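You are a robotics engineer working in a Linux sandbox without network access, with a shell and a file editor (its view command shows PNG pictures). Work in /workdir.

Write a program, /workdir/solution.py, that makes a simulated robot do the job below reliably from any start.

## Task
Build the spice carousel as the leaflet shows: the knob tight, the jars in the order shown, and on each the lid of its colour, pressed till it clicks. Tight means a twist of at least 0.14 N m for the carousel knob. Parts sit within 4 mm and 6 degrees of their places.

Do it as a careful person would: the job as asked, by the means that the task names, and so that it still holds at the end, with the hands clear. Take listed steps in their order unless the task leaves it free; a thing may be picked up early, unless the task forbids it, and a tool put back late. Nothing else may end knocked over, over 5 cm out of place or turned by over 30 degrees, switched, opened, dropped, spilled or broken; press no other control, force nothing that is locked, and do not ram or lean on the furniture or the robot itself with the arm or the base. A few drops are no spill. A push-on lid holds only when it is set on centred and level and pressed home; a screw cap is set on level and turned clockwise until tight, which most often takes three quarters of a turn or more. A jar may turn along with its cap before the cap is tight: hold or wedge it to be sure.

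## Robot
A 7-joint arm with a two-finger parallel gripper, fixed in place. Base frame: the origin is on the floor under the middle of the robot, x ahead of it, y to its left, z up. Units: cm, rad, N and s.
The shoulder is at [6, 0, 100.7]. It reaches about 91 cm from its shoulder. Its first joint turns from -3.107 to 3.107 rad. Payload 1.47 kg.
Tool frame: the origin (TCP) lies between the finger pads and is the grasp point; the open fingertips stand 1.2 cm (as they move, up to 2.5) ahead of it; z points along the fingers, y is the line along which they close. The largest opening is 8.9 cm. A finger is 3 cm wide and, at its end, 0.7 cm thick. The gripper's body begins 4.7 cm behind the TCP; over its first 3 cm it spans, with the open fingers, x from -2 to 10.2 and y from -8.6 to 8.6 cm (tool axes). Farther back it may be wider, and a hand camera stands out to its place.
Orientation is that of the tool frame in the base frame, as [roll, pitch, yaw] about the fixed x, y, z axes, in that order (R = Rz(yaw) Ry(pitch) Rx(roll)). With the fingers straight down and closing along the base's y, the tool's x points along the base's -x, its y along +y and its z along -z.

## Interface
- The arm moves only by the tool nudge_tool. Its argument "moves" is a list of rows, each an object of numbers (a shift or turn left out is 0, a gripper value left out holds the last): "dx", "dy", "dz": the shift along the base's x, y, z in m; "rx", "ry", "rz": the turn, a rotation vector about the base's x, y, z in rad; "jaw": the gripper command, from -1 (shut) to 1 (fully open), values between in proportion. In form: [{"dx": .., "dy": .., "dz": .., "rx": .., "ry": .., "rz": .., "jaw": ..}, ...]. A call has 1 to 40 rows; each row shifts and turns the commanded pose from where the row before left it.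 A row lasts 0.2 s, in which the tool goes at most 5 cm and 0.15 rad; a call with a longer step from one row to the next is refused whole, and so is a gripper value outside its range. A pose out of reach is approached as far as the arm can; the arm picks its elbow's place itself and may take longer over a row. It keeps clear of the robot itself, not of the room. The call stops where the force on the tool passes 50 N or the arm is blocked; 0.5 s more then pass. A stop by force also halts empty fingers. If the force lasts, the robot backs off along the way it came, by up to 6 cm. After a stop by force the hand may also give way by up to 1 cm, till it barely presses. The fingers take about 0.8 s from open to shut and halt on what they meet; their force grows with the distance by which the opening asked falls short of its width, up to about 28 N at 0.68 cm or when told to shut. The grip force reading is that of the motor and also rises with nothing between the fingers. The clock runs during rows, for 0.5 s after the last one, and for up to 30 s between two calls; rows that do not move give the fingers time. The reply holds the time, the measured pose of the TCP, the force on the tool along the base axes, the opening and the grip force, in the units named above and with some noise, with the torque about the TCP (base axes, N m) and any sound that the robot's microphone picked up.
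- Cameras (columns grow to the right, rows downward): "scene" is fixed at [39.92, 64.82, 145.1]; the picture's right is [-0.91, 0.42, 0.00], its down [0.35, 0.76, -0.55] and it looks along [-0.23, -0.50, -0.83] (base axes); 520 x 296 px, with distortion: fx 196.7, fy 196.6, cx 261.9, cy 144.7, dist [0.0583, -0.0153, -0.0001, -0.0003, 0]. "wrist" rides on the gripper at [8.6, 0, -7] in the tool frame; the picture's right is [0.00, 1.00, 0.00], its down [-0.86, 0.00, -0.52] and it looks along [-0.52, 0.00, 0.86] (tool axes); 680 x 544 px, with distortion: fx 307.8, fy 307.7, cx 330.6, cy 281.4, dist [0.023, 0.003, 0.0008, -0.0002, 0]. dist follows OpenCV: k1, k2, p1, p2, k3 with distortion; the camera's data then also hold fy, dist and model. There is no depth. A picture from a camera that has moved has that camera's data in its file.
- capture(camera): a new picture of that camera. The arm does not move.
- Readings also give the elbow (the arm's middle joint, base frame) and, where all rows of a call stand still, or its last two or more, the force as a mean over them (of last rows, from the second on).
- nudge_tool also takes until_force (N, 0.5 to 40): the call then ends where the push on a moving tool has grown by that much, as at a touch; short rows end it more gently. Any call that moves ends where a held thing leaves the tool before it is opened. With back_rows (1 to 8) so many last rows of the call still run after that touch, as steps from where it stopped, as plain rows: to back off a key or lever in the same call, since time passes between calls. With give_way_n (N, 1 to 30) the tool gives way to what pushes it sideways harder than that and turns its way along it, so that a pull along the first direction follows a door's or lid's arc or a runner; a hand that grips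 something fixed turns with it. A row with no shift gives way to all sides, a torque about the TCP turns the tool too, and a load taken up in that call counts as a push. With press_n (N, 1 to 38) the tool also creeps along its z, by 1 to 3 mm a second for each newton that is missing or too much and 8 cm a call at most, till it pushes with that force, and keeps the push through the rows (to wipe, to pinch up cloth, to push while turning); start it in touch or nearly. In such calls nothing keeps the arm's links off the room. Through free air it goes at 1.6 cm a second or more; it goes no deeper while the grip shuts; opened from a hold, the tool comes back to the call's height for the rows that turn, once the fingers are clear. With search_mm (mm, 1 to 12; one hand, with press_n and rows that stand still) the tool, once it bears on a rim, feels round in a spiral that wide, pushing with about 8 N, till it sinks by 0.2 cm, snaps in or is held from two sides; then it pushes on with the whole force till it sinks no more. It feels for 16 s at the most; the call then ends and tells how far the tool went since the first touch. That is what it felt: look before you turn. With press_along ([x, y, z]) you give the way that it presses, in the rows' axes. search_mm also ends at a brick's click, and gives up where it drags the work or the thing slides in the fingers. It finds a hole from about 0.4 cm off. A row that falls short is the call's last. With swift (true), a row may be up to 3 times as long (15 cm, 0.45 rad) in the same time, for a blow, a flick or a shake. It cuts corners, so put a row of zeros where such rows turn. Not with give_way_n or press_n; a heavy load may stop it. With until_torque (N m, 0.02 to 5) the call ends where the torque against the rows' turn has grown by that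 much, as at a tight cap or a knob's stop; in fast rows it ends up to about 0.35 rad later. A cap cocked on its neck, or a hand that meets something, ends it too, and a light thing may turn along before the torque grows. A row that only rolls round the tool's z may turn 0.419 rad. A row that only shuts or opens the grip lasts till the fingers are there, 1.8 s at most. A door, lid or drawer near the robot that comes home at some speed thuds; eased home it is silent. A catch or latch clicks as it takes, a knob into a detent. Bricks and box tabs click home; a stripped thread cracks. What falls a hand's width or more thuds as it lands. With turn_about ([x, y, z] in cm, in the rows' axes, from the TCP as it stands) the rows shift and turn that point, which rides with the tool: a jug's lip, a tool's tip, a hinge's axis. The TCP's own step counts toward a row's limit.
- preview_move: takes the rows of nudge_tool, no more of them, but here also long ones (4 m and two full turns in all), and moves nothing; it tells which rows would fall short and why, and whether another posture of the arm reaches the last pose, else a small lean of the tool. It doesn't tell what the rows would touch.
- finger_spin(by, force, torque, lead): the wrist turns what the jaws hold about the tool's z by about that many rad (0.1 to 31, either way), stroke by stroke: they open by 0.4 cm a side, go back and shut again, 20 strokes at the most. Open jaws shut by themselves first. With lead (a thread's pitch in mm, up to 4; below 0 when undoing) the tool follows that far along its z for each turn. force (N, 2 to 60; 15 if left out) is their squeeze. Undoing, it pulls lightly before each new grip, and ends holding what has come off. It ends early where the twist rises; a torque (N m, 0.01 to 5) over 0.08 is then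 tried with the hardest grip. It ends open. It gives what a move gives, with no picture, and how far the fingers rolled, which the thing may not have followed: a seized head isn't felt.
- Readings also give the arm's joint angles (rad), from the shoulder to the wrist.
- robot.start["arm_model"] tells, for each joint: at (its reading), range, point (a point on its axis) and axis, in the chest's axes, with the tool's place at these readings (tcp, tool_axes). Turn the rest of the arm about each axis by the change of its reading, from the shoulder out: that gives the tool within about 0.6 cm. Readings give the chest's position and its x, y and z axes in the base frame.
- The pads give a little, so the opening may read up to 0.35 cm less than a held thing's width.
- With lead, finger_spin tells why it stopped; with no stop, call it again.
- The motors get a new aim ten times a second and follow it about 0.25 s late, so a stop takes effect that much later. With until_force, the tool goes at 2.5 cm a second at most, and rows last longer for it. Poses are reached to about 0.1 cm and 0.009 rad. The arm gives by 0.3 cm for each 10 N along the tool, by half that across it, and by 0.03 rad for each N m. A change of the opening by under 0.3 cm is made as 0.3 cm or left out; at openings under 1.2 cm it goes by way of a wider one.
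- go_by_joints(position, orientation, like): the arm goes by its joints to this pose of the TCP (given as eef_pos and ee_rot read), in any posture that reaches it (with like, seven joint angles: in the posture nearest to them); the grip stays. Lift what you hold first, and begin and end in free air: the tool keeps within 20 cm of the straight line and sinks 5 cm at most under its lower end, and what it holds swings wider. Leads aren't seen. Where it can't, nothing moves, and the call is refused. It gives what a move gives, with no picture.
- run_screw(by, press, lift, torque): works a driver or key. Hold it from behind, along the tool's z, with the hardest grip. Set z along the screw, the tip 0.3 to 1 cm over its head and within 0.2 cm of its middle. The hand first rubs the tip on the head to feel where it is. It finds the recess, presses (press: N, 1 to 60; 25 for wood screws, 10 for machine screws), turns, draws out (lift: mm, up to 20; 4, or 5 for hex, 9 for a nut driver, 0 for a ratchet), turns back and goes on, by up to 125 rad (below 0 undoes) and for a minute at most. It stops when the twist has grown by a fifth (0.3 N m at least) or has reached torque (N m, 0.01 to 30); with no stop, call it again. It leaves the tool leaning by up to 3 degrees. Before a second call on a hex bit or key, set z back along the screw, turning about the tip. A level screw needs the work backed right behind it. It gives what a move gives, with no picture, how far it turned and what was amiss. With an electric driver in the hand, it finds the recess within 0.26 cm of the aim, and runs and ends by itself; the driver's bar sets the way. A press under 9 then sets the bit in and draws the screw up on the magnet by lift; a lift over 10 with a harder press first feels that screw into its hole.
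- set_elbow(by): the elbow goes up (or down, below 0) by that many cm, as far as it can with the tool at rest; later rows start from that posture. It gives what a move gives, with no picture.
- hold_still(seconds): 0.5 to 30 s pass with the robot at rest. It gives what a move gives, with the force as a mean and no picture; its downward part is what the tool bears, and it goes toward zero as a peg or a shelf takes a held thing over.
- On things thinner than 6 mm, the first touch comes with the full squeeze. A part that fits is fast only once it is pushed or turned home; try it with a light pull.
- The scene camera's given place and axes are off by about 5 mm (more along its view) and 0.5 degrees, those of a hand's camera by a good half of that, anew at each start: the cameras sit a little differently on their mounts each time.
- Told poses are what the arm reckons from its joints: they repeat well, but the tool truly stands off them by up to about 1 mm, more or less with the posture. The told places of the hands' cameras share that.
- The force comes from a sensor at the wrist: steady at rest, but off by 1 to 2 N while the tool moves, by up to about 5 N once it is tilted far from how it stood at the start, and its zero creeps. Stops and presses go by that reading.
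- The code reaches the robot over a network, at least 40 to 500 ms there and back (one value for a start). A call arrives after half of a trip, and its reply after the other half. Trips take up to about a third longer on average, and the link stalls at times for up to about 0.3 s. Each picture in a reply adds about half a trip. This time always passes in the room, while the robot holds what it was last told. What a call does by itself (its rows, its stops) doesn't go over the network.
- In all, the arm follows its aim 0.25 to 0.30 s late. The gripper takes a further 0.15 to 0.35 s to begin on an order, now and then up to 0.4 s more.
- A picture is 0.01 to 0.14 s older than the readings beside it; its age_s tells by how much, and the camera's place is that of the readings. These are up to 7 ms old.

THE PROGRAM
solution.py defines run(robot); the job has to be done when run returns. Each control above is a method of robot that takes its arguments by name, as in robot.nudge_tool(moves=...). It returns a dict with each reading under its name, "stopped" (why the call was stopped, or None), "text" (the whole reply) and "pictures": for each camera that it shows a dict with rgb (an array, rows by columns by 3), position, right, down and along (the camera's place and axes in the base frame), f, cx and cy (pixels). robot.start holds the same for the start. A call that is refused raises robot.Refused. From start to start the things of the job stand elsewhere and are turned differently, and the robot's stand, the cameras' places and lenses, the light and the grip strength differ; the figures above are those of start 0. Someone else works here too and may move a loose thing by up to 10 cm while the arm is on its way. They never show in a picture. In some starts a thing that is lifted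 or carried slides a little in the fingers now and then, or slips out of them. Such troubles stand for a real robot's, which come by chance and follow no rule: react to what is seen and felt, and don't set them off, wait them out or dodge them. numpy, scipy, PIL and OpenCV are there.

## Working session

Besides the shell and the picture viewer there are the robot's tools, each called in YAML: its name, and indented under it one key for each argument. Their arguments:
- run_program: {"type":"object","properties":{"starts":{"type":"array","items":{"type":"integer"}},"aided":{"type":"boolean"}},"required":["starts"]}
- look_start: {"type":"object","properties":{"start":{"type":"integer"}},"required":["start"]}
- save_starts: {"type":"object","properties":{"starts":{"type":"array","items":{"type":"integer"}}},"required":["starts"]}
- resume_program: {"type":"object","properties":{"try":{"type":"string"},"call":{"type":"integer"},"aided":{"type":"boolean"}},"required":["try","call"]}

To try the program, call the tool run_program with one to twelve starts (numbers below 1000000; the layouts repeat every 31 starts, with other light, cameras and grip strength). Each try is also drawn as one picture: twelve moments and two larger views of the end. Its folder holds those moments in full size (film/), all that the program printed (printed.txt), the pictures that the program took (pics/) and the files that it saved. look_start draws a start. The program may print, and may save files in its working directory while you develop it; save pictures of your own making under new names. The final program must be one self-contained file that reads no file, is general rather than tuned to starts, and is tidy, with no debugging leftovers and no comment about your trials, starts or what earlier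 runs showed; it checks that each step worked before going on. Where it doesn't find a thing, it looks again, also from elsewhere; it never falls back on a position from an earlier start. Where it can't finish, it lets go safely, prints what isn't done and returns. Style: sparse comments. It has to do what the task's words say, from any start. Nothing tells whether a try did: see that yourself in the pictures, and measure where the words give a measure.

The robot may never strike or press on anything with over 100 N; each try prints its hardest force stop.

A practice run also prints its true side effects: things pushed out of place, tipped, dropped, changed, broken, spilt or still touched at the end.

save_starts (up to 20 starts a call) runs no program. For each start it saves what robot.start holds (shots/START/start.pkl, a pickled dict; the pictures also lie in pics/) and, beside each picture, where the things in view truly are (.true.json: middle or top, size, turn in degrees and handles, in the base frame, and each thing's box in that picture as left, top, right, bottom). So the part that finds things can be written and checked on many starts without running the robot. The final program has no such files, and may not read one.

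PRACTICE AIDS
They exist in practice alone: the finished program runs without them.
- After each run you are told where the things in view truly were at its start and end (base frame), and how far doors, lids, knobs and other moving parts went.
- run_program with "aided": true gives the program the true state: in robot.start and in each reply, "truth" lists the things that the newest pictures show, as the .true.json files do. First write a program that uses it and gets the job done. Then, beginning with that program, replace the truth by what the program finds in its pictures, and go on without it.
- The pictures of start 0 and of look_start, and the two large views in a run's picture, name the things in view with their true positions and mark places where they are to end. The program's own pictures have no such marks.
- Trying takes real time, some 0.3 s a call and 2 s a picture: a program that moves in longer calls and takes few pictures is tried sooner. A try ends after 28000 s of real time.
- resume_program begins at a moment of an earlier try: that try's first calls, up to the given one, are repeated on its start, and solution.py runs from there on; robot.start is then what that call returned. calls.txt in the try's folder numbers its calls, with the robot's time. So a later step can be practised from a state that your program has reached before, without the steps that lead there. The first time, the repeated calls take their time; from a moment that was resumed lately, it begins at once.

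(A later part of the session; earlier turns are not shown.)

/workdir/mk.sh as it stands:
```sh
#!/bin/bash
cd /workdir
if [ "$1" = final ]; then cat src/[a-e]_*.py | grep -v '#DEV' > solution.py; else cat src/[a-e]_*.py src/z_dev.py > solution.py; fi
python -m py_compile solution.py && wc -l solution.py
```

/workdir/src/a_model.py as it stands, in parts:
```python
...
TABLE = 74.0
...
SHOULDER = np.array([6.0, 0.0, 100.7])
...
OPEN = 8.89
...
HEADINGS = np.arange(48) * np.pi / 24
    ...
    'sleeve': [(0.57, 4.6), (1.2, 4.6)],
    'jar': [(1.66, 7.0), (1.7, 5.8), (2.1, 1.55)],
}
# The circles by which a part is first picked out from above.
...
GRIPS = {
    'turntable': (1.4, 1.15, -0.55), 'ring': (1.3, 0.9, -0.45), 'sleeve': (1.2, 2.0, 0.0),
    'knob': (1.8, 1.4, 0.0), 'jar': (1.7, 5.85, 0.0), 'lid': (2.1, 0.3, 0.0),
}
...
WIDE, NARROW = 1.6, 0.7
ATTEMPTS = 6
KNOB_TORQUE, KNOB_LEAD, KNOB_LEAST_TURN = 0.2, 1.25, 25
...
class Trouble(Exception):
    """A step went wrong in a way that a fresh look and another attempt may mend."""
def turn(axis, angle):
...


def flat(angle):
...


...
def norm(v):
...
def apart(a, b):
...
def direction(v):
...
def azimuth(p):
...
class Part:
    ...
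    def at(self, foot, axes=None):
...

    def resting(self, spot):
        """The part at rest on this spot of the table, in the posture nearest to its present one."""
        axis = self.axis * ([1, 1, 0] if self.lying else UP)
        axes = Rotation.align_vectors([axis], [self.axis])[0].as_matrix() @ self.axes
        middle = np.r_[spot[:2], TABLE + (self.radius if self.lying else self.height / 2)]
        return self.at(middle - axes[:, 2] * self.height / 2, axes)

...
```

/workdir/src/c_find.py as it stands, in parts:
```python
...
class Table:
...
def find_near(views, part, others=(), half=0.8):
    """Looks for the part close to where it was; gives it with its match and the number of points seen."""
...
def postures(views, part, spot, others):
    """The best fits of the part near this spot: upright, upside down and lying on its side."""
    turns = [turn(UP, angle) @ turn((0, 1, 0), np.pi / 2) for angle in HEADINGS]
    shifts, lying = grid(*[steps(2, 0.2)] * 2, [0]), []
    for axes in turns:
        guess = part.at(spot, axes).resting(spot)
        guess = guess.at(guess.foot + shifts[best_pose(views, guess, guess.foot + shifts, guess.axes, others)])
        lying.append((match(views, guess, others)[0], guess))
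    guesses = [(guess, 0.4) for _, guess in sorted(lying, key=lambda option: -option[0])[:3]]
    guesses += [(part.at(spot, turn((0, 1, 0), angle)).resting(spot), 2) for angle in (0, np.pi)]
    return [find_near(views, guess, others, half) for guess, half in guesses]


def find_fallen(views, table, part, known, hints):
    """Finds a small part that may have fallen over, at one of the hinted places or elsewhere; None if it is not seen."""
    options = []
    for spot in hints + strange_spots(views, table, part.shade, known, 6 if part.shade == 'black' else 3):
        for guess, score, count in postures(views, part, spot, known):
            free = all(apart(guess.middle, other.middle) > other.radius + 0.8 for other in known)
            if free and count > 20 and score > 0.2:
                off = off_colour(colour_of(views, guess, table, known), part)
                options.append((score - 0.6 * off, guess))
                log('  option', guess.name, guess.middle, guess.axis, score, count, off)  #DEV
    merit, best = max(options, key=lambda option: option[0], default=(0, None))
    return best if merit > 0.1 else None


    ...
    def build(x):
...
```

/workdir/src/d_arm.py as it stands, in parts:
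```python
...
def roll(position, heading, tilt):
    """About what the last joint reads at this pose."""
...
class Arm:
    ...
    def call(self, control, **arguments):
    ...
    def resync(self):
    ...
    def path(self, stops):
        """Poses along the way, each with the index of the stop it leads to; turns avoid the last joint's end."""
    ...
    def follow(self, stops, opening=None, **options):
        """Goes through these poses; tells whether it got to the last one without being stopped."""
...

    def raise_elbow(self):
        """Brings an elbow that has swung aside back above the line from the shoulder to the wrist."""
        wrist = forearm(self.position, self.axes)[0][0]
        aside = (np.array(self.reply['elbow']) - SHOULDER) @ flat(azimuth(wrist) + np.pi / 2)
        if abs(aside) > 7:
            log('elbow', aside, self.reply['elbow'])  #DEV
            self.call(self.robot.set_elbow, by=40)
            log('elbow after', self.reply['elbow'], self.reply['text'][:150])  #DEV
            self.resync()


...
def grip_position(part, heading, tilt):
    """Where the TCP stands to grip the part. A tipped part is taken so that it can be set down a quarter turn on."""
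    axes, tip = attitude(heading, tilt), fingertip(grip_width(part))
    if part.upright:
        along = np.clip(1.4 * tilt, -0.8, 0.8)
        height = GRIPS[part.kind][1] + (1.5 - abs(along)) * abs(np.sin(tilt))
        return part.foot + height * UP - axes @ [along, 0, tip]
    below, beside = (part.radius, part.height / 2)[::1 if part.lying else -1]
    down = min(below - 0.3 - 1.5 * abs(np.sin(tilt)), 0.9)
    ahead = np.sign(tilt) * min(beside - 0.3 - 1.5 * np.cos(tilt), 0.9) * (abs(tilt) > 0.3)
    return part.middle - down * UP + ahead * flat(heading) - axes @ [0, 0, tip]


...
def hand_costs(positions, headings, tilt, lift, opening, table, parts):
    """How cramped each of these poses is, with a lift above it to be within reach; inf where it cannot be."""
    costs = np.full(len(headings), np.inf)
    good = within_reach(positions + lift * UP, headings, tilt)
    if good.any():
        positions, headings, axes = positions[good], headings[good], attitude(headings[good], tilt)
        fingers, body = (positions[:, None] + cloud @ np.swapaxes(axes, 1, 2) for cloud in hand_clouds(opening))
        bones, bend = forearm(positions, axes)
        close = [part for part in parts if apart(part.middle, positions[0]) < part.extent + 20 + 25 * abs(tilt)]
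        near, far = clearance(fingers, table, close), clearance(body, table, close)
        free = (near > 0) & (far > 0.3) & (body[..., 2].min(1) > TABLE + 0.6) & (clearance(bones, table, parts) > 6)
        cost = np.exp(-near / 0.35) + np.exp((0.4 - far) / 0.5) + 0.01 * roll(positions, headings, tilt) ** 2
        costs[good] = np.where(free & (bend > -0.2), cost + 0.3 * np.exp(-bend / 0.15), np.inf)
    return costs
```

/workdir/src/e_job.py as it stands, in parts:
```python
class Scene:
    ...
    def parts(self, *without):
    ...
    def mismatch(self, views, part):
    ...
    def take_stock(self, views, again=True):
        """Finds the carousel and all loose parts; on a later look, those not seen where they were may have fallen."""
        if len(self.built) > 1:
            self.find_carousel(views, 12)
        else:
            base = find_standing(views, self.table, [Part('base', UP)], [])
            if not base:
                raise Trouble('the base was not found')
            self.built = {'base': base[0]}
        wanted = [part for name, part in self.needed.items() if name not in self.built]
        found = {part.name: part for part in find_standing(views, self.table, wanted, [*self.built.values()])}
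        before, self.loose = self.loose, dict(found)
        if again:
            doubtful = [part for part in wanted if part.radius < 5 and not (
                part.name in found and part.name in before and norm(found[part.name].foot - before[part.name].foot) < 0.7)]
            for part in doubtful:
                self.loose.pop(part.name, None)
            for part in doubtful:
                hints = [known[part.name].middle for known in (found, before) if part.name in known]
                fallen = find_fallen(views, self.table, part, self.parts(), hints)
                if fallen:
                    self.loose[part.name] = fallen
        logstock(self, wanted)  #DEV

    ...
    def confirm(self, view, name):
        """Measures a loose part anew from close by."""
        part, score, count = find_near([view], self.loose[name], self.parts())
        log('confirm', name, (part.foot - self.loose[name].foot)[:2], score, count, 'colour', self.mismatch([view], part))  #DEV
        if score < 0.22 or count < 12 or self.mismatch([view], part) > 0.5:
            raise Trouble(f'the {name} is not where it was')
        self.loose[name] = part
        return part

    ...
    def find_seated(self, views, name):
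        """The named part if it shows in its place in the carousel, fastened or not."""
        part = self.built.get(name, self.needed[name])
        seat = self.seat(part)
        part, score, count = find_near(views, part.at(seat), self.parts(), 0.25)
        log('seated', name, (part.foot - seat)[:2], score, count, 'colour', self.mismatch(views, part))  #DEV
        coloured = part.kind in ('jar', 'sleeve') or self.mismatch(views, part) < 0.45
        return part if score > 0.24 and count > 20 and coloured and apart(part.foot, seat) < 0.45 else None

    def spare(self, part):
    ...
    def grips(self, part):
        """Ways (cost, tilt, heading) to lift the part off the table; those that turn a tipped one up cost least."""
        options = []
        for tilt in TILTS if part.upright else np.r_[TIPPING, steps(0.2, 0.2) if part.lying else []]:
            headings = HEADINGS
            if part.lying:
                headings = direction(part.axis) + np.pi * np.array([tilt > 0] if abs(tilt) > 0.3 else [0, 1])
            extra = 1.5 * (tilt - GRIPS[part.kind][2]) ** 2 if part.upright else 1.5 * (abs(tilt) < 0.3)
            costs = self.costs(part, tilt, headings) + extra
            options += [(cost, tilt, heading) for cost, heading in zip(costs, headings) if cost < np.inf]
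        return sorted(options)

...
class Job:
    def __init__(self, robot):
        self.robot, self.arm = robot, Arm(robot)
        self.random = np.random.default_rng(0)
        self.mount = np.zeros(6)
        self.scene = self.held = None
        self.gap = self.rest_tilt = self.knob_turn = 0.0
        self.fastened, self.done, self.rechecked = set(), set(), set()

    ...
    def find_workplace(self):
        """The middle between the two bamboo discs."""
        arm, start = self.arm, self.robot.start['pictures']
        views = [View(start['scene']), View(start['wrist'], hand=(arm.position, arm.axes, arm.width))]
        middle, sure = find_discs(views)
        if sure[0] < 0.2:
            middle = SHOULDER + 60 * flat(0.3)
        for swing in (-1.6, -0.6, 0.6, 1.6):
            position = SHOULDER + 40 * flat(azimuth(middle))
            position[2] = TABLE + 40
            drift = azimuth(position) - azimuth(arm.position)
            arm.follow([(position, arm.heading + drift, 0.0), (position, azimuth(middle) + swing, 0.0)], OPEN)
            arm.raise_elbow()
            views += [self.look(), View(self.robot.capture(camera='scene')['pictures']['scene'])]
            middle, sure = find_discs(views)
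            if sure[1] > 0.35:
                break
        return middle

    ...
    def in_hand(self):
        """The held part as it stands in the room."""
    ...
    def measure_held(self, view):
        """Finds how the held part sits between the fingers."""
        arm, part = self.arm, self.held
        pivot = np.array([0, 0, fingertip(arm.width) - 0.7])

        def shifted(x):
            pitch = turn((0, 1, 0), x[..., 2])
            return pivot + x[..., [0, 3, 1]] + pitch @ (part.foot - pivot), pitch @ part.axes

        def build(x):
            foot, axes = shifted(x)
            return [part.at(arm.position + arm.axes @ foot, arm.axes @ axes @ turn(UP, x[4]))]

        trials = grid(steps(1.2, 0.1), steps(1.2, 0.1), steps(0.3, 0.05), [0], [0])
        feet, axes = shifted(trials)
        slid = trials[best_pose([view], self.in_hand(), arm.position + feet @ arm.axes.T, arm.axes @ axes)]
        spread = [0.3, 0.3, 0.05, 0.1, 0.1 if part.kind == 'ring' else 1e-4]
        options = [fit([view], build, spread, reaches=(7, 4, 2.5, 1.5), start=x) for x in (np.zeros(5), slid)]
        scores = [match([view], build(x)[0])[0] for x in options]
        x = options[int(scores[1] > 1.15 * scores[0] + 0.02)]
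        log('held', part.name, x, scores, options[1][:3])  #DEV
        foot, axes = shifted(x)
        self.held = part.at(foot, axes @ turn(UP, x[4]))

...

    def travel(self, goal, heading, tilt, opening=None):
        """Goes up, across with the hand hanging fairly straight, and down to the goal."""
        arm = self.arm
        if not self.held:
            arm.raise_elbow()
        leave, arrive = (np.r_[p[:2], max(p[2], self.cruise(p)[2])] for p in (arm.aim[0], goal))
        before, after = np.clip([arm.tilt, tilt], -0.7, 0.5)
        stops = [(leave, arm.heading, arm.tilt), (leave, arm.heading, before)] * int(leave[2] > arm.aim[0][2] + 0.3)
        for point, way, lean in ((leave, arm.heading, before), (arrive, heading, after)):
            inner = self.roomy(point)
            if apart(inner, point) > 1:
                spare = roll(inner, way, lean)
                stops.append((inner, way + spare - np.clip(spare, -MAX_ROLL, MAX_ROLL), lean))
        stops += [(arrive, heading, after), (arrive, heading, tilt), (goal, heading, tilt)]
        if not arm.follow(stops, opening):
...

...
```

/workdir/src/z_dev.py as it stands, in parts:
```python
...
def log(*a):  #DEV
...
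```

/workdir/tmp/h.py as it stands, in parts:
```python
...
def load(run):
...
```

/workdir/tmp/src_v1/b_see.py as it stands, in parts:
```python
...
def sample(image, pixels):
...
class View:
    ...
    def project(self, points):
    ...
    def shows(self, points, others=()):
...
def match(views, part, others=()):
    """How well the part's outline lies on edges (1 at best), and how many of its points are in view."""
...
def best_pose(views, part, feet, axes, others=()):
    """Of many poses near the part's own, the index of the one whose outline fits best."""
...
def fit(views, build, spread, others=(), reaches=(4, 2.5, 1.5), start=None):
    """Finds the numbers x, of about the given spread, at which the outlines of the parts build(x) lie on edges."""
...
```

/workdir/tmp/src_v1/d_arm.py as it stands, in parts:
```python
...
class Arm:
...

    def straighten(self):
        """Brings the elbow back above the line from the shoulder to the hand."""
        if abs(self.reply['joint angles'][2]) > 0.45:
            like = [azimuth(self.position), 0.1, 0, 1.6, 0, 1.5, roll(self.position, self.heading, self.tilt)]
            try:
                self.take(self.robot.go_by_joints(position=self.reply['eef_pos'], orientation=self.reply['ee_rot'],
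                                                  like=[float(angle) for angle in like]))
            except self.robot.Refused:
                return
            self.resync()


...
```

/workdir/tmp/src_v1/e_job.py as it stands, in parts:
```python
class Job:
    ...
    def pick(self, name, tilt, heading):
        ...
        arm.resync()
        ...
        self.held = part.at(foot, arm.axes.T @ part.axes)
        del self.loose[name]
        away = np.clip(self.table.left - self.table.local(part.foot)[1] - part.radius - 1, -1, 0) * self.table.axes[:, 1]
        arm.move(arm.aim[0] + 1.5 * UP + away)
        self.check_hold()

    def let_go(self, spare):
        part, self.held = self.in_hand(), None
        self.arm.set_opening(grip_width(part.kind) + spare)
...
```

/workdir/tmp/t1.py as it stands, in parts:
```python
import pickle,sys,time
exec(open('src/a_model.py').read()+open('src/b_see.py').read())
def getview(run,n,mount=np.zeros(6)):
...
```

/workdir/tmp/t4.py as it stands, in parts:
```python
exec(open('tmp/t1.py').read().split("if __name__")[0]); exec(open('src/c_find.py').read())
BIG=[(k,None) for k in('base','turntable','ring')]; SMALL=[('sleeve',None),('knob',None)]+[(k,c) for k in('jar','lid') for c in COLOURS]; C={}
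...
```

```bash
cd /workdir; cp -r src tmp/src_v2; python - <<'EOF'
import re
def sub(path, old, new, count=1):
    s=open(path).read()
    assert s.count(old)>=1, (path, old)
    assert count!=1 or s.count(old)==1, (path, old, s.count(old))
    open(path,'w').write(s.replace(old,new))
A,B,C,D,E=('src/'+n for n in ('a_model.py','b_see.py','c_find.py','d_arm.py','e_job.py'))
sub(A,"    'jar': [(1.66, 7.0), (1.7, 5.8), (2.1, 1.55)],\n","    'knob': [(0.4, 0), (1.05, 0)],\n    'jar': [(1.66, 7.0), (1.7, 5.8), (2.1, 1.55)],\n")
sub(A,"ATTEMPTS = 6","ATTEMPTS = 8")
sub(A,'''    def resting(self, spot):''','''    def flipped(self):
        return self.at(self.foot + self.height * self.axis, self.axes * [1, -1, -1])

    def resting(self, spot):''')
sub(C,'''    guesses += [(part.at(spot, turn((0, 1, 0), angle)).resting(spot), 2) for angle in (0, np.pi)]
    return [find_near(views, guess, others, half) for guess, half in guesses]
''','''    standing = part.at(spot, np.eye(3)).resting(spot)
    guesses += [(standing, 2)] + [(standing.flipped(), 2)] * (part.kind in ('jar', 'knob'))
    return [find_near(views, guess, others, half) for guess, half in guesses]


def wrong_way_round(views, part, others):
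    """Whether a lid faces the other way: its open end shows a light rim about a dark hollow."""
    circles = np.multiply.outer([1.4, 1.92], flat(HEADINGS)) @ part.axes.T
    others, evidence = [other for other in others if other.name != part.name], 0
    for view in views:
        side = np.sign((view.eye - part.middle) @ part.axis)
        face = part.middle + side * part.axis * part.height / 2
        shown = view.shows(face + circles[0], others) & view.shows(face + circles[1], others)
        if side * (view.eye - face) @ part.axis > 0.25 * norm(view.eye - face) and shown.sum() > 16:
            hollow, rim = np.log(sample(view.smooth, view.project(face + circles[:, shown])).mean(-1) + 0.01).mean(1)
            evidence += side * (rim - hollow - 0.45)
            if part.kind == 'lid' and (rim - hollow > 0.25 or not part.upright): log('  face', part.name, side, rim - hollow)  #DEV
    return part.kind == 'lid' and evidence > 0
''')
sub(C,'''    return best if merit > 0.1 else None
''','''    if merit < 0.1:
        return None
    return best.flipped() if wrong_way_round(views, best, known) else best
''')
sub(D,'''    def raise_elbow(self):''','''    def untwist(self):
        """Brings an arm that has turned over at the shoulder back to its usual posture; needs free air."""
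        like = [azimuth(self.position), 0.1, 0, 1.6, 0, 1.5, roll(self.position, self.heading, self.tilt)]
        self.call(self.robot.go_by_joints, position=self.reply['eef_pos'], orientation=self.reply['ee_rot'],
                  like=[float(angle) for angle in like])
        self.resync()

    def raise_elbow(self):''')
sub(D,'''    below, beside = (part.radius, part.height / 2)[::1 if part.lying else -1]
    down = min(below - 0.3 - 1.5 * abs(np.sin(tilt)), 0.9)
    ahead = np.sign(tilt) * min(beside - 0.3 - 1.5 * np.cos(tilt), 0.9) * (abs(tilt) > 0.3)
''','''    order = 1 if part.lying else -1
    room = np.array([part.radius, part.height / 2])[::order] - 0.2 - 1.5 * np.abs([np.sin(tilt), np.cos(tilt)])
    down, ahead = np.minimum(room, (1.2, 0.9)[::order]) * [1, np.sign(tilt) * (abs(tilt) > 0.3)]
''')
sub(D,'''        cost = np.exp(-near / 0.35)''','''        if abs(tilt) > 0.8:
            free &= (bend > 0.2) & (np.abs(direction(np.einsum('ni,nij->nj', bones[:, 0] - bones[:, 1], axes))) < 2.6)
        cost = np.exp(-near / 0.35)''')
sub(E,'''        before, self.loose = self.loose, dict(found)
        if again:
            doubtful = [part for part in wanted if part.radius < 5 and not (
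                part.name in found and part.name in before and norm(found[part.name].foot - before[part.name].foot) < 0.7)]
            for part in doubtful:
                self.loose.pop(part.name, None)
            for part in doubtful:
                hints = [known[part.name].middle for known in (found, before) if part.name in known]
                fallen = find_fallen(views, self.table, part, self.parts(), hints)
                if fallen:
                    self.loose[part.name] = fallen
''','''        before, self.loose = self.loose, {name: part for name, part in found.items() if part.radius > 5 or not again}
        for name, part in found.items():
            if part.radius < 5 and name in before and norm(part.middle - before[name].middle) < 0.7:
                self.loose[name] = before[name].resting(part.middle)
        for part in wanted:
            if again and part.radius < 5 and part.name not in self.loose:
                hints = [known[part.name].middle for known in (found, before) if part.name in known]
                fallen = find_fallen(views, self.table, part, self.parts(), hints)
                if fallen:
                    self.loose[part.name] = fallen
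''')
sub(E,'''            raise Trouble(f'the {name} is not where it was')
        self.loose[name] = part
''','''            del self.loose[name]
            raise Trouble(f'the {name} is not where it was')
        if wrong_way_round([view], part, self.parts()):
            self.loose[name] = part.flipped()
            raise Trouble(f'the {name} lies the other way round')
        self.loose[name] = part
''')
sub(E,'''        coloured = part.kind in ('jar', 'sleeve') or self.mismatch(views, part) < 0.45
        return part if score > 0.24 and count > 20 and coloured and apart(part.foot, seat) < 0.45 else None
''','''        coloured = part.kind in ('jar', 'sleeve') or self.mismatch(views, part) < (0.33 if part.colour else 0.45)
        return part if score > 0.22 and count > 20 and coloured and apart(part.foot, seat) < 0.4 else None
''')
sub(E,'''            extra = 1.5 * (tilt - GRIPS[part.kind][2]) ** 2 if part.upright else 1.5 * (abs(tilt) < 0.3)
''','''            extra = 1.5 * (tilt - GRIPS[part.kind][2]) ** 2
            if not part.upright:
                extra = 1.5 * (abs(tilt) < 0.3) + 0.3 * (part.kind == 'lid' and (tilt > 0) != part.lying)
''')
sub(E,'''        slid = trials[best_pose([view], self.in_hand(), arm.position + feet @ arm.axes.T, arm.axes @ axes)]
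        spread = [0.3, 0.3, 0.05, 0.1, 0.1 if part.kind == 'ring' else 1e-4]
        options = [fit([view], build, spread, reaches=(7, 4, 2.5, 1.5), start=x) for x in (np.zeros(5), slid)]
        scores = [match([view], build(x)[0])[0] for x in options]
        x = options[int(scores[1] > 1.15 * scores[0] + 0.02)]
        log('held', part.name, x, scores, options[1][:3])  #DEV
''','''        slid = trials[best_pose([view], self.in_hand(), arm.position + feet @ arm.axes.T, arm.axes @ axes, others)]
        spread = [0.3, 0.3, 0.05, 0.1, 0.1 if part.kind == 'ring' else 1e-4]
        options = [np.zeros(5)] + [fit([view], build, spread, others, (7, 4, 2.5, 1.5), x) for x in (np.zeros(5), slid)]
        scores = np.array([match([view], build(x)[0], others)[0] for x in options])
        x = options[(scores * [1, 1.05, 0.9] - [0, 0, 0.02]).argmax()]
        log('held', part.name, x, scores, options[2][:3])  #DEV
''')
sub(E,'''        arm, part = self.arm, self.held
        pivot =''','''        arm, part, others = self.arm, self.held, self.scene.parts()
        pivot =''')
sub(E,'''        self.scene = self.held = None
''','''        self.scene = self.held = self.home = None
''')
sub(E,'''            position = SHOULDER + 40 * flat(azimuth(middle))
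            position[2] = TABLE + 40
            drift = azimuth(position) - azimuth(arm.position)
            arm.follow([(position, arm.heading + drift, 0.0), (position, azimuth(middle) + swing, 0.0)], OPEN)
            arm.raise_elbow()
''','''            self.home = np.r_[(SHOULDER + 40 * flat(azimuth(middle)))[:2], TABLE + 40]
            drift = azimuth(self.home) - azimuth(arm.position)
            arm.follow([(self.home, arm.heading + drift, 0.0), (self.home, azimuth(middle) + swing, 0.0)], OPEN)
            self.straighten()
''')
sub(E,'''        if not self.held:
            arm.raise_elbow()
        leave, arrive''','''        if not self.held:
            self.straighten()
        self.cross(goal, heading, tilt, opening)

    def cross(self, goal, heading, tilt, opening=None):
        arm = self.arm
        leave, arrive''')
sub(E,'''    def travel(self, goal, heading, tilt, opening=None):
        """Goes up, across with the hand hanging fairly straight, and down to the goal."""
        arm = self.arm
''','''    def straighten(self):
        """Brings the elbow up and the shoulder back if they have swung round."""
        self.arm.raise_elbow()
        if abs(self.arm.joints[2]) > 1.3:
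            log('untwist', self.arm.joints)  #DEV
            self.cross(self.home, azimuth(self.home) + np.pi, 0.0)
            self.arm.untwist()

    def travel(self, goal, heading, tilt, opening=None):
''')
sub(E,'''    def cross(self, goal, heading, tilt, opening=None):
''','''    def cross(self, goal, heading, tilt, opening=None):
        """Goes up, across with the hand hanging fairly straight, and down to the goal."""
''')
EOF
./mk.sh; grep -n "def reply\|'joint angles'" -r src | head; python - <<'EOF'
import pickle
s=pickle.load(open('/workdir/shots/0/start.pkl','rb')) if __import__('os').path.exists('/workdir/shots/0/start.pkl') else None
print(s and s['joint angles'])
EOF
```

```text
1675 solution.py
src/z_dev.py:17:    skip = ('text', 'truth', 'pictures', 'chest axes', 'chest position', 'elbow', 't', 'eef_pos', 'ee_rot', 'ft_force', 'ft_torque', 'width', 'grip_force', 'joint angles', 'mean force', "joints allow a turn about the tool's z of", 'arm_model')  #DEV
src/z_dev.py:20:    log('  .', r['t'], arm.position, 'e', e, 'F', r['ft_force'], 'w', r['width'], 'q', np.array(r['joint angles']), extra or '')  #DEV
src/d_arm.py:64:        self.reply, self.width, self.joints = reply, reply['width'], reply['joint angles']
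[1.723, -0.307, 0.017, 1.997, 0.005, 1.452, -1.403]
```

```bash
cd /workdir; python - <<'EOF'
p='src/e_job.py'; s=open(p).read()
old='''            drift = azimuth(self.home) - azimuth(arm.position)
            arm.follow([(self.home, arm.heading + drift, 0.0), (self.home, azimuth(middle) + swing, 0.0)], OPEN)
            self.straighten()
'''
new='''            arm.follow([(self.home, arm.heading + azimuth(self.home) - azimuth(arm.position), 0.0)], OPEN)
            self.travel(self.home, azimuth(middle) + swing, 0.0)
'''
assert old in s; open(p,'w').write(s.replace(old,new))
EOF
./mk.sh
```

```text
1674 solution.py
```

run_program:
  starts: [32,27,16,7,22,10]

```text
start 32: the program ran to its end; ended at 881 s after 303 calls; force stops 0; side effects: none; picture: runs/019_start32/film.png
truly, at the start (base frame, cm): carousel base middle [28.9, 51.8, 81.3], turned -27.0 degrees; bamboo turntable middle [20.8, 72.0, 76.0], turned -47.0 degrees; bamboo jar ring middle [49.5, 41.4, 75.5], turned 41.0 degrees; steel sleeve middle [14.5, 48.6, 76.3], turned 48.0 degrees; red spice jar middle [9.8, 81.6, 77.5], turned -159.0 degrees; yellow spice jar middle [19.5, 34.4, 77.5], turned 174.0 degrees; green spice jar middle [0.9, 47.5, 77.5], turned 160.0 degrees; orange spice jar middle [14.5, 56.7, 77.5], turned 142.0 degrees; blue spice jar middle [5.8, 67.4, 77.5], turned 155.0 degrees; black spice jar middle [0.9, 61.5, 77.5], turned 20.0 degrees; carousel knob middle [21.3, 24.9, 75.6], turned 3.0 degrees; red jar lid middle [30.0, 20.8, 74.8], turned -78.0 degrees; yellow jar lid middle [44.9, 25.7, 74.8], turned -29.0 degrees; green jar lid middle [31.7, 37.0, 74.8], turned 136.0 degrees; orange jar lid middle [27.3, 29.7, 74.8], turned 88.0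 degrees; blue jar lid middle [39.7, 17.7, 74.8], turned 60.0 degrees
truly, at the end (base frame, cm): bamboo turntable middle [28.9, 51.7, 77.8], turned -44.0 degrees; bamboo jar ring middle [28.9, 51.8, 81.3], turned 13.0 degrees; steel sleeve middle [28.9, 51.8, 85.1], turned 47.0 degrees; red spice jar middle [27.2, 46.3, 80.1], turned -177.0 degrees; yellow spice jar middle [32.9, 47.6, 80.1], turned 128.0 degrees; green spice jar middle [34.7, 53.3, 80.1], turned 139.0 degrees; orange spice jar middle [30.6, 57.5, 80.1], turned 142.0 degrees; blue spice jar middle [24.9, 56.3, 80.1], turned -176.0 degrees; black spice jar middle [23.1, 50.6, 80.1], turned 102.0 degrees; carousel knob middle [28.9, 51.8, 89.1], turned 8.0 degrees; red jar lid middle [27.2, 46.3, 83.3], turned -75.0 degrees; yellow jar lid middle [32.9, 47.6, 83.3], turned -126.0 degrees; green jar lid middle [34.7, 53.3, 83.3], turned 175.0 degrees; orange jar lid middle [30.6, 57.5, 83.3], turned 89.0 degrees; blue jar lid middle [24.9, 56.3, 83.3], turned 60.0 degrees; black jar lid middle [23.1, 50.6, 83.3], turned -45.0 degrees
done; 16; real; 544; cpu; 84; 65 TROUBLE knob the knob is not where it was; 205 TROUBLE black lid the black lid is not where it was

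start 27: the program ran to its end; ended at 778 s after 279 calls; force stops 0; side effects: none; picture: runs/019_start27/film.png
truly, at the start (base frame, cm): carousel base middle [66.8, 17.0, 81.3], turned -90.0 degrees; bamboo turntable middle [71.4, 37.5, 76.0], turned -180.0 degrees; bamboo jar ring middle [69.5, -4.2, 75.5], turned -86.0 degrees; steel sleeve middle [54.7, 8.8, 76.3], turned 55.0 degrees; red spice jar middle [58.3, 27.9, 77.5], turned -2.0 degrees; yellow spice jar middle [44.7, 29.3, 77.5], turned -46.0 degrees; green spice jar middle [46.7, 42.1, 77.5], turned -98.0 degrees; orange spice jar middle [56.2, 21.2, 77.5], turned 5.0 degrees; blue spice jar middle [47.6, 20.5, 77.5], turned 142.0 degrees; black spice jar middle [56.6, 44.5, 77.5], turned 50.0 degrees; carousel knob middle [78.0, 21.2, 75.6], turned 69.0 degrees; red jar lid middle [48.3, 6.3, 74.8], turned 2.0 degrees; yellow jar lid middle [46.7, -3.6, 74.8], turned -110.0 degrees; green jar lid middle [54.7, 1.8, 74.8], turned -91.0 degrees; orange jar lid middle [53.6, -14.8, 74.8], turned -126.0 degrees; blue jar lid middle [73.6, -18.1, 74.8], turned 87.0 degrees
truly, at the end (base frame, cm): bamboo turntable middle [66.9, 17.0, 77.8], turned 172.0 degrees; bamboo jar ring middle [66.9, 17.0, 81.3], turned -71.0 degrees; steel sleeve middle [66.8, 16.9, 85.1], turned 56.0 degrees; red spice jar middle [63.1, 12.5, 80.1], turned -2.0 degrees; yellow spice jar middle [69.0, 11.3, 80.1], turned -73.0 degrees; green spice jar middle [72.8, 15.9, 80.1], turned -119.0 degrees; orange spice jar middle [70.9, 21.5, 80.1], turned -131.0 degrees; blue spice jar middle [65.1, 22.6, 80.1], turned 141.0 degrees; black spice jar middle [61.2, 18.1, 80.1], turned -25.0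 degrees; carousel knob middle [66.8, 17.0, 89.1], turned 91.0 degrees; red jar lid middle [63.1, 12.5, 83.3], turned 55.0 degrees; yellow jar lid middle [69.0, 11.3, 83.3], turned -110.0 degrees; green jar lid middle [72.8, 15.9, 83.3], turned -91.0 degrees; orange jar lid middle [70.9, 21.5, 83.3], turned -165.0 degrees; blue jar lid middle [65.1, 22.6, 83.3], turned 78.0 degrees; black jar lid middle [61.2, 18.1, 83.3], turned -92.0 degrees
done; 16; real; 452; cpu; 59

start 16: the program ran to its end; ended at 792 s after 299 calls; force stops 0; side effects: none; picture: runs/019_start16/film.png
truly, at the start (base frame, cm): carousel base middle [39.2, 60.8, 81.3], turned 132.0 degrees; bamboo turntable middle [19.6, 76.4, 76.0], turned 25.0 degrees; bamboo jar ring middle [65.4, 45.1, 75.5], turned 39.0 degrees; steel sleeve middle [26.8, 58.1, 76.3], turned 91.0 degrees; red spice jar middle [13.4, 52.2, 77.5], turned -154.0 degrees; yellow spice jar middle [3.5, 51.2, 77.5], turned 26.0 degrees; green spice jar middle [18.8, 41.0, 77.5], turned 41.0 degrees; orange spice jar middle [28.1, 47.7, 77.5], turned -93.0 degrees; blue spice jar middle [8.0, 64.6, 77.5], turned -76.0 degrees; black spice jar middle [-1.0, 65.2, 77.5], turned -131.0 degrees; carousel knob middle [31.0, 36.8, 75.6], turned 59.0 degrees; red jar lid middle [42.5, 44.6, 74.8], turned -63.0 degrees; yellow jar lid middle [50.5, 24.9, 74.8], turned 65.0 degrees; green jar lid middle [47.1, 37.4, 74.8], turned -105.0 degrees; orange jar lid middle [32.7, 27.6, 74.8], turned 22.0 degrees; blue jar lid middle [35.3, 17.4, 74.8], turned 157.0 degrees
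truly, at the end (base frame, cm): bamboo turntable middle [43.7, 56.8, 77.8], turned 12.0 degrees; bamboo jar ring middle [43.7, 56.9, 81.3], turned 23.0 degrees; steel sleeve middle [43.7, 56.9, 85.1], turned 90.0 degrees; red spice jar middle [43.0, 51.0, 80.1], turned -154.0 degrees; yellow spice jar middle [48.5, 53.5, 80.1], turned -31.0 degrees; green spice jar middle [49.2, 59.2, 80.1], turned 39.0 degrees; orange spice jar middle [44.5, 62.8, 80.1], turned -92.0 degrees; blue spice jar middle [39.0, 60.4, 80.1], turned -31.0 degrees; black spice jar middle [38.2, 54.6, 80.1], turned 91.0 degrees; carousel knob middle [43.6, 56.9, 89.1], turned 68.0 degrees; red jar lid middle [43.0, 51.0, 83.3], turned -49.0 degrees; yellow jar lid middle [48.5, 53.5, 83.3], turned 33.0 degrees; green jar lid middle [49.2, 59.2, 83.3], turned -106.0 degrees; orange jar lid middle [44.5, 62.8, 83.3], turned -1.0 degrees; blue jar lid middle [39.0, 60.4, 83.3], turned -173.0 degrees; black jar lid middle [38.2, 54.6, 83.3], turned -122.0 degrees
done; 16; real; 458; cpu; 59; 21 TROUBLE turntable the carousel is not where it was

start 7: the program ran to its end; ended at 926 s after 283 calls; force stops 0; side effects: none; picture: runs/019_start7/film.png
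truly, at the start (base frame, cm): carousel base middle [66.5, 17.2, 81.3], turned -113.0 degrees; bamboo turntable middle [73.0, 43.0, 76.0], turned -95.0 degrees; bamboo jar ring middle [73.7, -3.6, 75.5], turned 6.0 degrees; steel sleeve middle [50.5, 5.6, 76.3], turned 119.0 degrees; red spice jar middle [58.2, 36.1, 77.5], turned -42.0 degrees; yellow spice jar middle [52.1, 13.6, 77.5], turned -105.0 degrees; green spice jar middle [44.3, 49.5, 77.5], turned 178.0 degrees; orange spice jar middle [80.3, 25.0, 77.5], turned 123.0 degrees; blue spice jar middle [49.9, 37.8, 77.5], turned 119.0 degrees; black spice jar middle [57.7, 46.2, 77.5], turned 57.0 degrees; carousel knob middle [46.8, 21.0, 75.6], turned 152.0 degrees; red jar lid middle [44.6, -3.4, 74.8], turned -87.0 degrees; yellow jar lid middle [59.4, -14.1, 74.8], turned -19.0 degrees; green jar lid middle [58.0, 1.3, 74.8], turned -99.0 degrees; orange jar lid middle [44.5, 4.6, 74.8], turned 23.0 degrees; blue jar lid middle [49.9, -15.1, 74.8], turned 178.0 degrees
truly, at the end (base frame, cm): bamboo turntable middle [66.5, 17.1, 77.8], turned -90.0 degrees; bamboo jar ring middle [66.6, 17.2, 81.3], turned 50.0 degrees; steel sleeve middle [66.6, 17.2, 85.1], turned 112.0 degrees; red spice jar middle [70.2, 21.8, 80.1], turned -42.0 degrees; yellow spice jar middle [64.7, 22.7, 80.1], turned -44.0 degrees; green spice jar middle [60.8, 18.1, 80.1], turned 52.0 degrees; orange spice jar middle [62.9, 12.5, 80.1], turned 123.0 degrees; blue spice jar middle [68.6, 11.8, 80.1], turned 132.0 degrees; black spice jar middle [72.4, 16.3, 80.1], turned 58.0 degrees; carousel knob middle [66.5, 17.2, 89.1], turned 152.0 degrees; red jar lid middle [70.2, 21.8, 83.3], turned -86.0 degrees; yellow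 jar lid middle [64.7, 22.7, 83.3], turned 11.0 degrees; green jar lid middle [60.8, 18.1, 83.3], turned -150.0 degrees; orange jar lid middle [62.9, 12.5, 83.3], turned -7.0 degrees; blue jar lid middle [68.6, 11.8, 83.3], turned 17.0 degrees; black jar lid middle [72.4, 16.3, 83.3], turned -62.0 degrees
done; 16; real; 522; cpu; 55

start 22: the program ran to its end; ended at 987 s after 339 calls; force stops 0; side effects: none; picture: runs/019_start22/film.png
truly, at the start (base frame, cm): carousel base middle [42.6, 59.5, 81.3], turned -48.0 degrees; bamboo turntable middle [27.3, 81.5, 76.0], turned -89.0 degrees; bamboo jar ring middle [59.3, 45.1, 75.5], turned -42.0 degrees; steel sleeve middle [15.9, 53.4, 76.3], turned 26.0 degrees; red spice jar middle [26.8, 52.3, 77.5], turned -79.0 degrees; yellow spice jar middle [29.8, 45.3, 77.5], turned -130.0 degrees; green spice jar middle [3.4, 65.2, 77.5], turned -105.0 degrees; orange spice jar middle [23.3, 58.8, 77.5], turned -47.0 degrees; blue spice jar middle [21.1, 47.0, 77.5], turned -171.0 degrees; black spice jar middle [14.6, 71.0, 77.5], turned -44.0 degrees; carousel knob middle [40.7, 41.5, 75.6], turned -98.0 degrees; red jar lid middle [35.2, 50.5, 74.8], turned -108.0 degrees; yellow jar lid middle [52.7, 31.5, 74.8], turned -116.0 degrees; green jar lid middle [56.3, 65.5, 74.8], turned 156.0 degrees; orange jar lid middle [32.9, 35.1, 74.8], turned -109.0 degrees; blue jar lid middle [62.0, 28.9, 74.8], turned -130.0 degrees
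truly, at the end (base frame, cm): bamboo turntable middle [41.4, 58.6, 77.8], turned -90.0 degrees; bamboo jar ring middle [41.4, 58.7, 81.3], turned -31.0 degrees; steel sleeve middle [41.4, 58.7, 85.1], turned 32.0 degrees; red spice jar middle [41.4, 64.6, 80.1], turned -84.0 degrees; yellow spice jar middle [36.4, 61.8, 80.1], turned -106.0 degrees; green spice jar middle [36.2, 56.0, 80.1], turned 130.0 degrees; orange spice jar middle [41.5, 52.8, 80.1], turned -45.0 degrees; blue spice jar middle [46.6, 55.7, 80.1], turned -171.0 degrees; black spice jar middle [46.6, 61.7, 80.1], turned -97.0 degrees; carousel knob middle [41.4, 58.6, 89.1], turned -90.0 degrees; red jar lid middle [41.4, 64.6, 83.3], turned -20.0 degrees; yellow jar lid middle [36.4, 61.8, 83.3], turned -77.0 degrees; green jar lid middle [36.2, 56.0, 83.3], turned 103.0 degrees; orange jar lid middle [41.5, 52.8, 83.3], turned -129.0 degrees; blue jar lid middle [46.6, 55.7, 83.3], turned 37.0 degrees; black jar lid middle [46.6, 61.7, 83.3], turned -148.0 degrees
done; 16; real; 648; cpu; 73; 203 TROUBLE red lid the red lid does not go down to its seat; 240 TROUBLE black lid the black lid is not where it was

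start 10: the program ran to its end; ended at 734 s after 281 calls; force stops 0; side effects: none; picture: runs/019_start10/film.png
truly, at the start (base frame, cm): carousel base middle [62.5, 4.8, 81.3], turned -87.0 degrees; bamboo turntable middle [68.3, 26.0, 76.0], turned -16.0 degrees; bamboo jar ring middle [67.6, -20.9, 75.5], turned 0.0 degrees; steel sleeve middle [38.9, -3.7, 76.3], turned 108.0 degrees; red spice jar middle [48.7, 22.8, 77.5], turned -93.0 degrees; yellow spice jar middle [46.8, 5.0, 77.5], turned 177.0 degrees; green spice jar middle [40.5, 35.6, 77.5], turned -126.0 degrees; orange spice jar middle [48.9, 12.7, 77.5], turned -135.0 degrees; blue spice jar middle [40.0, 22.3, 77.5], turned -84.0 degrees; black spice jar middle [48.1, 32.4, 77.5], turned 130.0 degrees; carousel knob middle [50.4, -10.3, 75.6], turned -81.0 degrees; red jar lid middle [44.3, -26.1, 74.8], turned 87.0 degrees; yellow jar lid middle [54.1, -29.3, 74.8], turned 109.0 degrees; green jar lid middle [77.5, 1.8, 74.8], turned -8.0 degrees; orange jar lid middle [39.1, 7.2, 74.8], turned -136.0 degrees; blue jar lid middle [37.5, -26.2, 74.8], turned 98.0 degrees
truly, at the end (base frame, cm): bamboo turntable middle [62.6, 4.9, 77.8], turned -9.0 degrees; bamboo jar ring middle [62.6, 4.8, 81.3], turned 30.0 degrees; steel sleeve middle [62.6, 4.8, 85.1], turned 108.0 degrees; red spice jar middle [67.6, 7.7, 80.1], turned -95.0 degrees; yellow spice jar middle [62.6, 10.8, 80.1], turned -131.0 degrees; green spice jar middle [57.6, 7.7, 80.1], turned 83.0 degrees; orange spice jar middle [57.5, 1.9, 80.1], turned -136.0 degrees; blue spice jar middle [62.6, -1.0, 80.1], turned -83.0 degrees; black spice jar middle [67.5, 1.8, 80.1], turned 130.0 degrees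; carousel knob middle [62.5, 4.8, 89.1], turned -76.0 degrees; red jar lid middle [67.6, 7.7, 83.3], turned 86.0 degrees; yellow jar lid middle [62.6, 10.8, 83.3], turned 115.0 degrees; green jar lid middle [57.6, 7.7, 83.3], turned -24.0 degrees; orange jar lid middle [57.5, 1.9, 83.3], turned -93.0 degrees; blue jar lid middle [62.6, -1.0, 83.3], turned 105.0 degrees; black jar lid middle [67.5, 1.8, 83.3], turned -119.0 degrees
done; 16; real; 444; cpu; 73; 46 TROUBLE sleeve the sleeve is not where it was
```

```bash
cd /workdir; grep -v '^[0-9]*   \.' runs/019_start16/log.txt | head -24 | cut -c1-260; echo; sed -n 1,45p runs/019_start16/log.txt | grep '^[0-9]*   \.' | cut -c1-200 | sed -n 7,22p; echo; grep -v '^[0-9]*   \.' runs/019_start22/log.txt | awk '$1>=180 && $1<=262' | cut -c1-200
```

```text
11 stock 16 of 16 ring[65.4 44.9] turntable[19.7 76.4] red jar[13.3 52.1] orange jar[28.1 47.6] blue jar[ 7.9 64.6] yellow jar[ 3.4 51.2] black jar[-1.  65.3] green jar[18.7 40.9] red lid[42.5 44.5] orange lid[32.6 27.4] yellow lid[50.5 24.6] knob[31.  36.7] g
11 mount [-0.04 -0.06  0.55 -0.    0.    0.  ] ['red', 'black', 'blue', 'orange', 'green', 'yellow'] 77.00 47.80
13 carousel [39.28 60.68] moved [ 0.07 -0.1 ] -0.00 score 0.29 121
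21 carousel [41.82 59.19] moved [ 2.84 -0.35] -0.00 score 0.06 90
21 TROUBLE turntable the carousel is not where it was
29 seated turntable [-0.1  -0.27] 0.01 815 colour 0.80
29 stock 16 of 16 ring[65.4 44.9] turntable[19.6 76.4] red jar[13.3 52.1] orange jar[28.1 47.6] blue jar[ 7.9 64.6] yellow jar[ 3.4 51.2] black jar[-1.1 65.3] green jar[18.7 40.9] orange lid[32.6 27.4] red lid[42.5 44.5] yellow lid[50.5 24.6] knob[31.  36.7] g
31 carousel [44.26 59.05] moved [-0.14 -0.04] -0.00 score 0.53 121
39 carousel [43.55 56.83] moved [-0.08 -0.05] -0.00 score 0.54 124
39 plan turntable 0.54 tilt -0.65 -2.44 -2.03 0.01 0.51
41 confirm turntable [ 0.09 -0.13] 0.80 179 colour 0.02
43 confirm turntable [0.01 0.02] 0.73 168 colour 0.03
45 grip turntable 2.79 -0.65
48 held turntable [ 0.08 -0.06 -0.    0.01  0.  ] [0.41 0.63 0.63] [ 0.08 -0.06 -0.  ]
50 lowered turntable [ 0.12 -0.04  9.64] [ 1.5 -0.1 -1.7]
52 held turntable [-0.01  0.04 -0.   -0.03  0.  ] [0.58 0.68 0.68] [-0.01  0.04 -0.  ]
52 lowered turntable [ 0.09 -0.04  1.67] [ 4.5  1.4 -0.3]
53 lowered turntable [ 0.22 -0.22 -0.05] [-2.   0.   6.8]
55 elbow -12.38 [ 31.01   6.28 115.5 ]
56 elbow after [ 23.71  12.6  120.99] t: 149.1
eef_pos: [44.52, 55.69, 93.02]
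ee_rot: [-3.136, -0.656, 2.089]
ft_force: [1.0, 0.4, -0.1]
ft_torque: [-0.01, 0.15, 0.1]

10   . 17.00 [ 38.1   41.39 111.94] e [ 0.11 -0.04 -0.06] F [ 0.3  0.1 -0.1] w 8.88 q [ 1.47  0.2  -0.57  1.41 -0.04  1.55  1.45] 
12   . 34.00 [39.51 59.88 92.24] e [0.04 0.05 0.04] F [ 0.5 -0.7 -0.2] w 3.96 q [ 0.86  0.53  0.11  1.64  0.82  0.67 -1.48] 
14   . 39.90 [39.61 59.86 79.81] e [0.07 0.13 0.  ] F [ 0.6 -0.4  0. ] w 3.96 q [ 0.82  0.75  0.18  1.64  0.98  0.5  -1.72] 
15   . 41.40 [39.49 59.82 79.81] e [-0.05  0.09  0.  ] F [-2.1 -1.6  0.5] w 0.99 q [ 0.82  0.75  0.18  1.64  0.98  0.5  -1.72] 
16   . 42.60 [39.29 59.03 79.78] e [ 0.07  0.42 -0.03] F [2.8 8.5 0. ] w 0.99 q [ 0.8   0.72  0.21  1.68  1.01  0.48 -1.77] 
17   . 43.70 [39.22 58.59 79.81] e [ 0.   -0.02  0.  ] F [ 2.3  8.4 -0.3] w 0.99 q [ 0.81  0.71  0.19  1.7   0.99  0.49 -1.75] 
18   . 45.70 [39.23 58.59 79.81] e [ 0.01 -0.02  0.  ] F [ 0.6 -0.4 -0.1] w 3.96 q [ 0.81  0.71  0.2   1.69  0.99  0.49 -1.75] 
19   . 47.10 [39.15 58.19 93.47] e [-0.07 -0.42  0.08] F [0.3 0.  0.3] w 3.96 q [ 0.83  0.46  0.12  1.7   0.79  0.69 -1.46] 
20   . 48.00 [39.29 58.71 93.36] e [ 0.07  0.1  -0.03] F [ 0.5  0.  -0.2] w 3.96 q [ 0.83  0.48  0.13  1.68  0.8   0.68 -1.46] 
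22   . 52.40 [ 27.71  41.54 118.98] e [ 0.04  0.03 -0.02] F [ 0.5 -0.1  0. ] w 8.85 q [ 0.83  0.06  0.28  1.32 -0.02  1.76 -2.57] 
24   . 55.40 [ 27.69  47.58 112.1 ] e [-0.02 -0.05  0.1 ] F [ 0.3 -0.2  0.2] w 8.88 q [ 0.86  0.17  0.24  1.4   0.11  1.56 -1.5 ] 
26   . 59.10 [ 36.02  49.68 116.13] e [0.07 0.01 0.13] F [ 0.3 -0.1  0. ] w 8.88 q [ 1.02  0.19  0.01  1.32 -0.    1.38  0.01] 
28   . 62.90 [ 38.07  41.48 112.07] e [0.08 0.05 0.07] F [ 0.6  0.2 -0.1] w 8.88 q [ 1.07  0.18 -0.1   1.4  -0.14  1.56  1.52] 
30   . 71.80 [43.56 58.8  92.29] e [ 0.11 -0.03  0.09] F [0.4 0.1 0.2] w 3.96 q [ 1.23  0.56 -0.15  1.6  -0.78  0.65  1.41] 
32   . 77.70 [43.48 58.82 79.84] e [0.17 0.03 0.03] F [0.1 0.4 0. ] w 3.96 q [ 1.27  0.78 -0.24  1.61 -0.91  0.46  1.65] 
33   . 79.20 [43.42 58.87 79.85] e [0.11 0.08 0.04] F [-0.1  2.7 -0.1] w 0.99 q [ 1.27  0.78 -0.24  1.61 -0.91  0.46  1.65] 

181 lowered yellow jar [-0.05 -0.05  0.13] [-1.2  0.1  0.5]
184 carousel [41.56 58.7 ] moved [ 0.06 -0.01] 0.00 score 0.54 292
184 seated yellow jar [-0.05 -0.08] 0.59 90 colour 0.04
184 plan red lid 0.40 tilt -0.15 -3.00 -2.63 0.01 0.36
186 confirm red lid [-0.01 -0.04] 0.70 57 colour 0.04
188 confirm red lid [ 0.01 -0.06] 0.67 56 colour 0.02
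190 grip red lid 4.12 -0.15
193 held red lid [-0.53 -1.24 -0.05  0.12 -0.  ] [0.09 0.16 0.38] [-0.53 -1.24 -0.05]
193 carousel [41.48 58.65] moved [-0.08 -0.05] 0.00 score 0.65 171
195 lowered red lid [0.02 0.02 2.17] [-0.5 -0.2  0.5]
197 held red lid [ 0.54  0.99 -0.02  0.01  0.  ] [-0.04 -0.06  0.64] [ 0.54  0.99 -0.02]
197 lowered red lid [-0.51  0.57  1.29] [1.2 2.4 7.3]
199 held red lid [-0.01  0.01 -0.03  0.01 -0.  ] [0.59 0.64 0.64] [-0.01  0.01 -0.03]
199 lowered red lid [-0.89  0.56  1.19] [ 1.7 -1.2  7.6]
201 held red lid [-0.01  0.03 -0.02 -0.03 -0.  ] [0.64 0.66 0.66] [-0.01  0.03 -0.02]
201 lowered red lid [-0.81  0.71  1.2 ] [-2.1 -1.2  7.2]
203 held red lid [-0.03 -0.06 -0.03 -0.   -0.  ] [0.29 0.64 0.64] [-0.03 -0.06 -0.03]
203 lowered red lid [-0.68  0.72  1.18] [-0.8 -0.7  6.8]
203 TROUBLE red lid the red lid does not go down to its seat
205 aside [23.25 59.74 74.  ] -0.15 2.64 0.01
207 held red lid [-0.02  0.06 -0.02 -0.11  0.  ] [0.44 0.89 0.89] [-0.02  0.06 -0.02]
209 set down red lid [0.04 0.04 0.23] stopped in row 3: the force on the tool changed by as much as was asked; the commanded pose now lies on the row's line, as far along as the tool got
220 seated red lid [-0.13 -0.41] 0.26 196 colour 0.49
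220 carousel [41.53 58.61] moved [ 0.05 -0.04] 0.07 score 0.51 1323
220 stock 6 of 6 red lid[23.4 59.9] orange lid[32.8 35. ] yellow lid[52.7 31.3] blue lid[62.  28.7] green lid[56.5 65.4] black lid[42.9 28.3]
220 plan red lid 0.55 tilt -0.15 2.64 -2.77 0.01 0.49
222 confirm red lid [ 0.   -0.14] 0.73 57 colour 0.06
224 confirm red lid [-0.09 -0.04] 0.71 57 colour 0.07
226 grip red lid 4.15 -0.15
229 held red lid [ 0.05 -0.12  0.    0.19 -0.  ] [0.24 0.63 0.63] [ 0.05 -0.12  0.  ]
229 carousel [41.41 58.64] moved [-0.12  0.03] -0.00 score 0.65 182
231 lowered red lid [-0.    0.01  0.09] [-0.6 -0.6  1. ]
232 pressed 26 snap [41.28 64.64 85.39] [-2.15 -3.92 13.8 ]
236 carousel [41.44 58.62] moved [ 0.03 -0.03] 0.00 score 0.57 257
236 seated red lid [-0.01 -0.02] 0.65 57 colour 0.04
236 plan black lid 0.60 tilt -0.15 2.62 2.42 0.02 0.54
238 confirm black lid [0.06 0.1 ] 0.57 57 colour 0.12
240 confirm black lid [-0.35 -0.21] 0.07 57 colour 0.34
240 TROUBLE black lid the black lid is not where it was
249 seated black lid [-0.35  0.19] 0.21 181 colour 0.50
249 carousel [41.55 58.64] moved [0.11 0.02] -0.00 score 0.51 1308
249   option black lid [47.99 26.04 76.1 ] [ 0.79 -0.62  0.  ] 0.33 227 0.14
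249   option black lid [47.94 26.08 76.1 ] [-0.78  0.62 -0.  ] 0.34 227 0.15
249   option black lid [47.94 26.08 76.1 ] [-0.78  0.63 -0.  ] 0.34 227 0.15
249   option black lid [48.8  25.19 74.85] [0. 0. 1.] 0.67 228 0.16
249   option black lid [47.95 26.08 76.1 ] [-0.78  0.62 -0.  ] 0.34 227 0.15
249   option black lid [47.95 26.12 76.1 ] [-0.75  0.66 -0.  ] 0.33 227 0.16
249   option black lid [47.99 26.04 76.1 ] [ 0.79 -0.62  0.  ] 0.33 227 0.13
249   option black lid [48.8  25.2  74.85] [0. 0. 1.] 0.67 228 0.16
249 stock 5 of 5 orange lid[32.8 35. ] yellow lid[52.7 31.3] blue lid[62.  28.7] green lid[56.5 65.4] black lid[48.8 25.2]
249 plan black lid 0.61 tilt -0.15 3.00 2.42 0.03 0.55
251 confirm black lid [0.05 0.15] 0.58 57 colour 0.11
253 confirm black lid [-0.03 -0.08] 0.66 57 colour 0.15
255 grip black lid 4.15 -0.15
258 held black lid [-0.04  0.03 -0.    0.04  0.  ] [0.63 0.75 0.75] [-0.04  0.03 -0.  ]
258 carousel [41.39 58.64] moved [-0.16 -0.  ] -0.01 score 0.66 170
260 lowered black lid [-0.05  0.02 -0.07] [-1.2 -0.1  0.8]
261 pressed 26 snap [46.45 61.77 85.17] [-3.49 -3.86 13.42]
```

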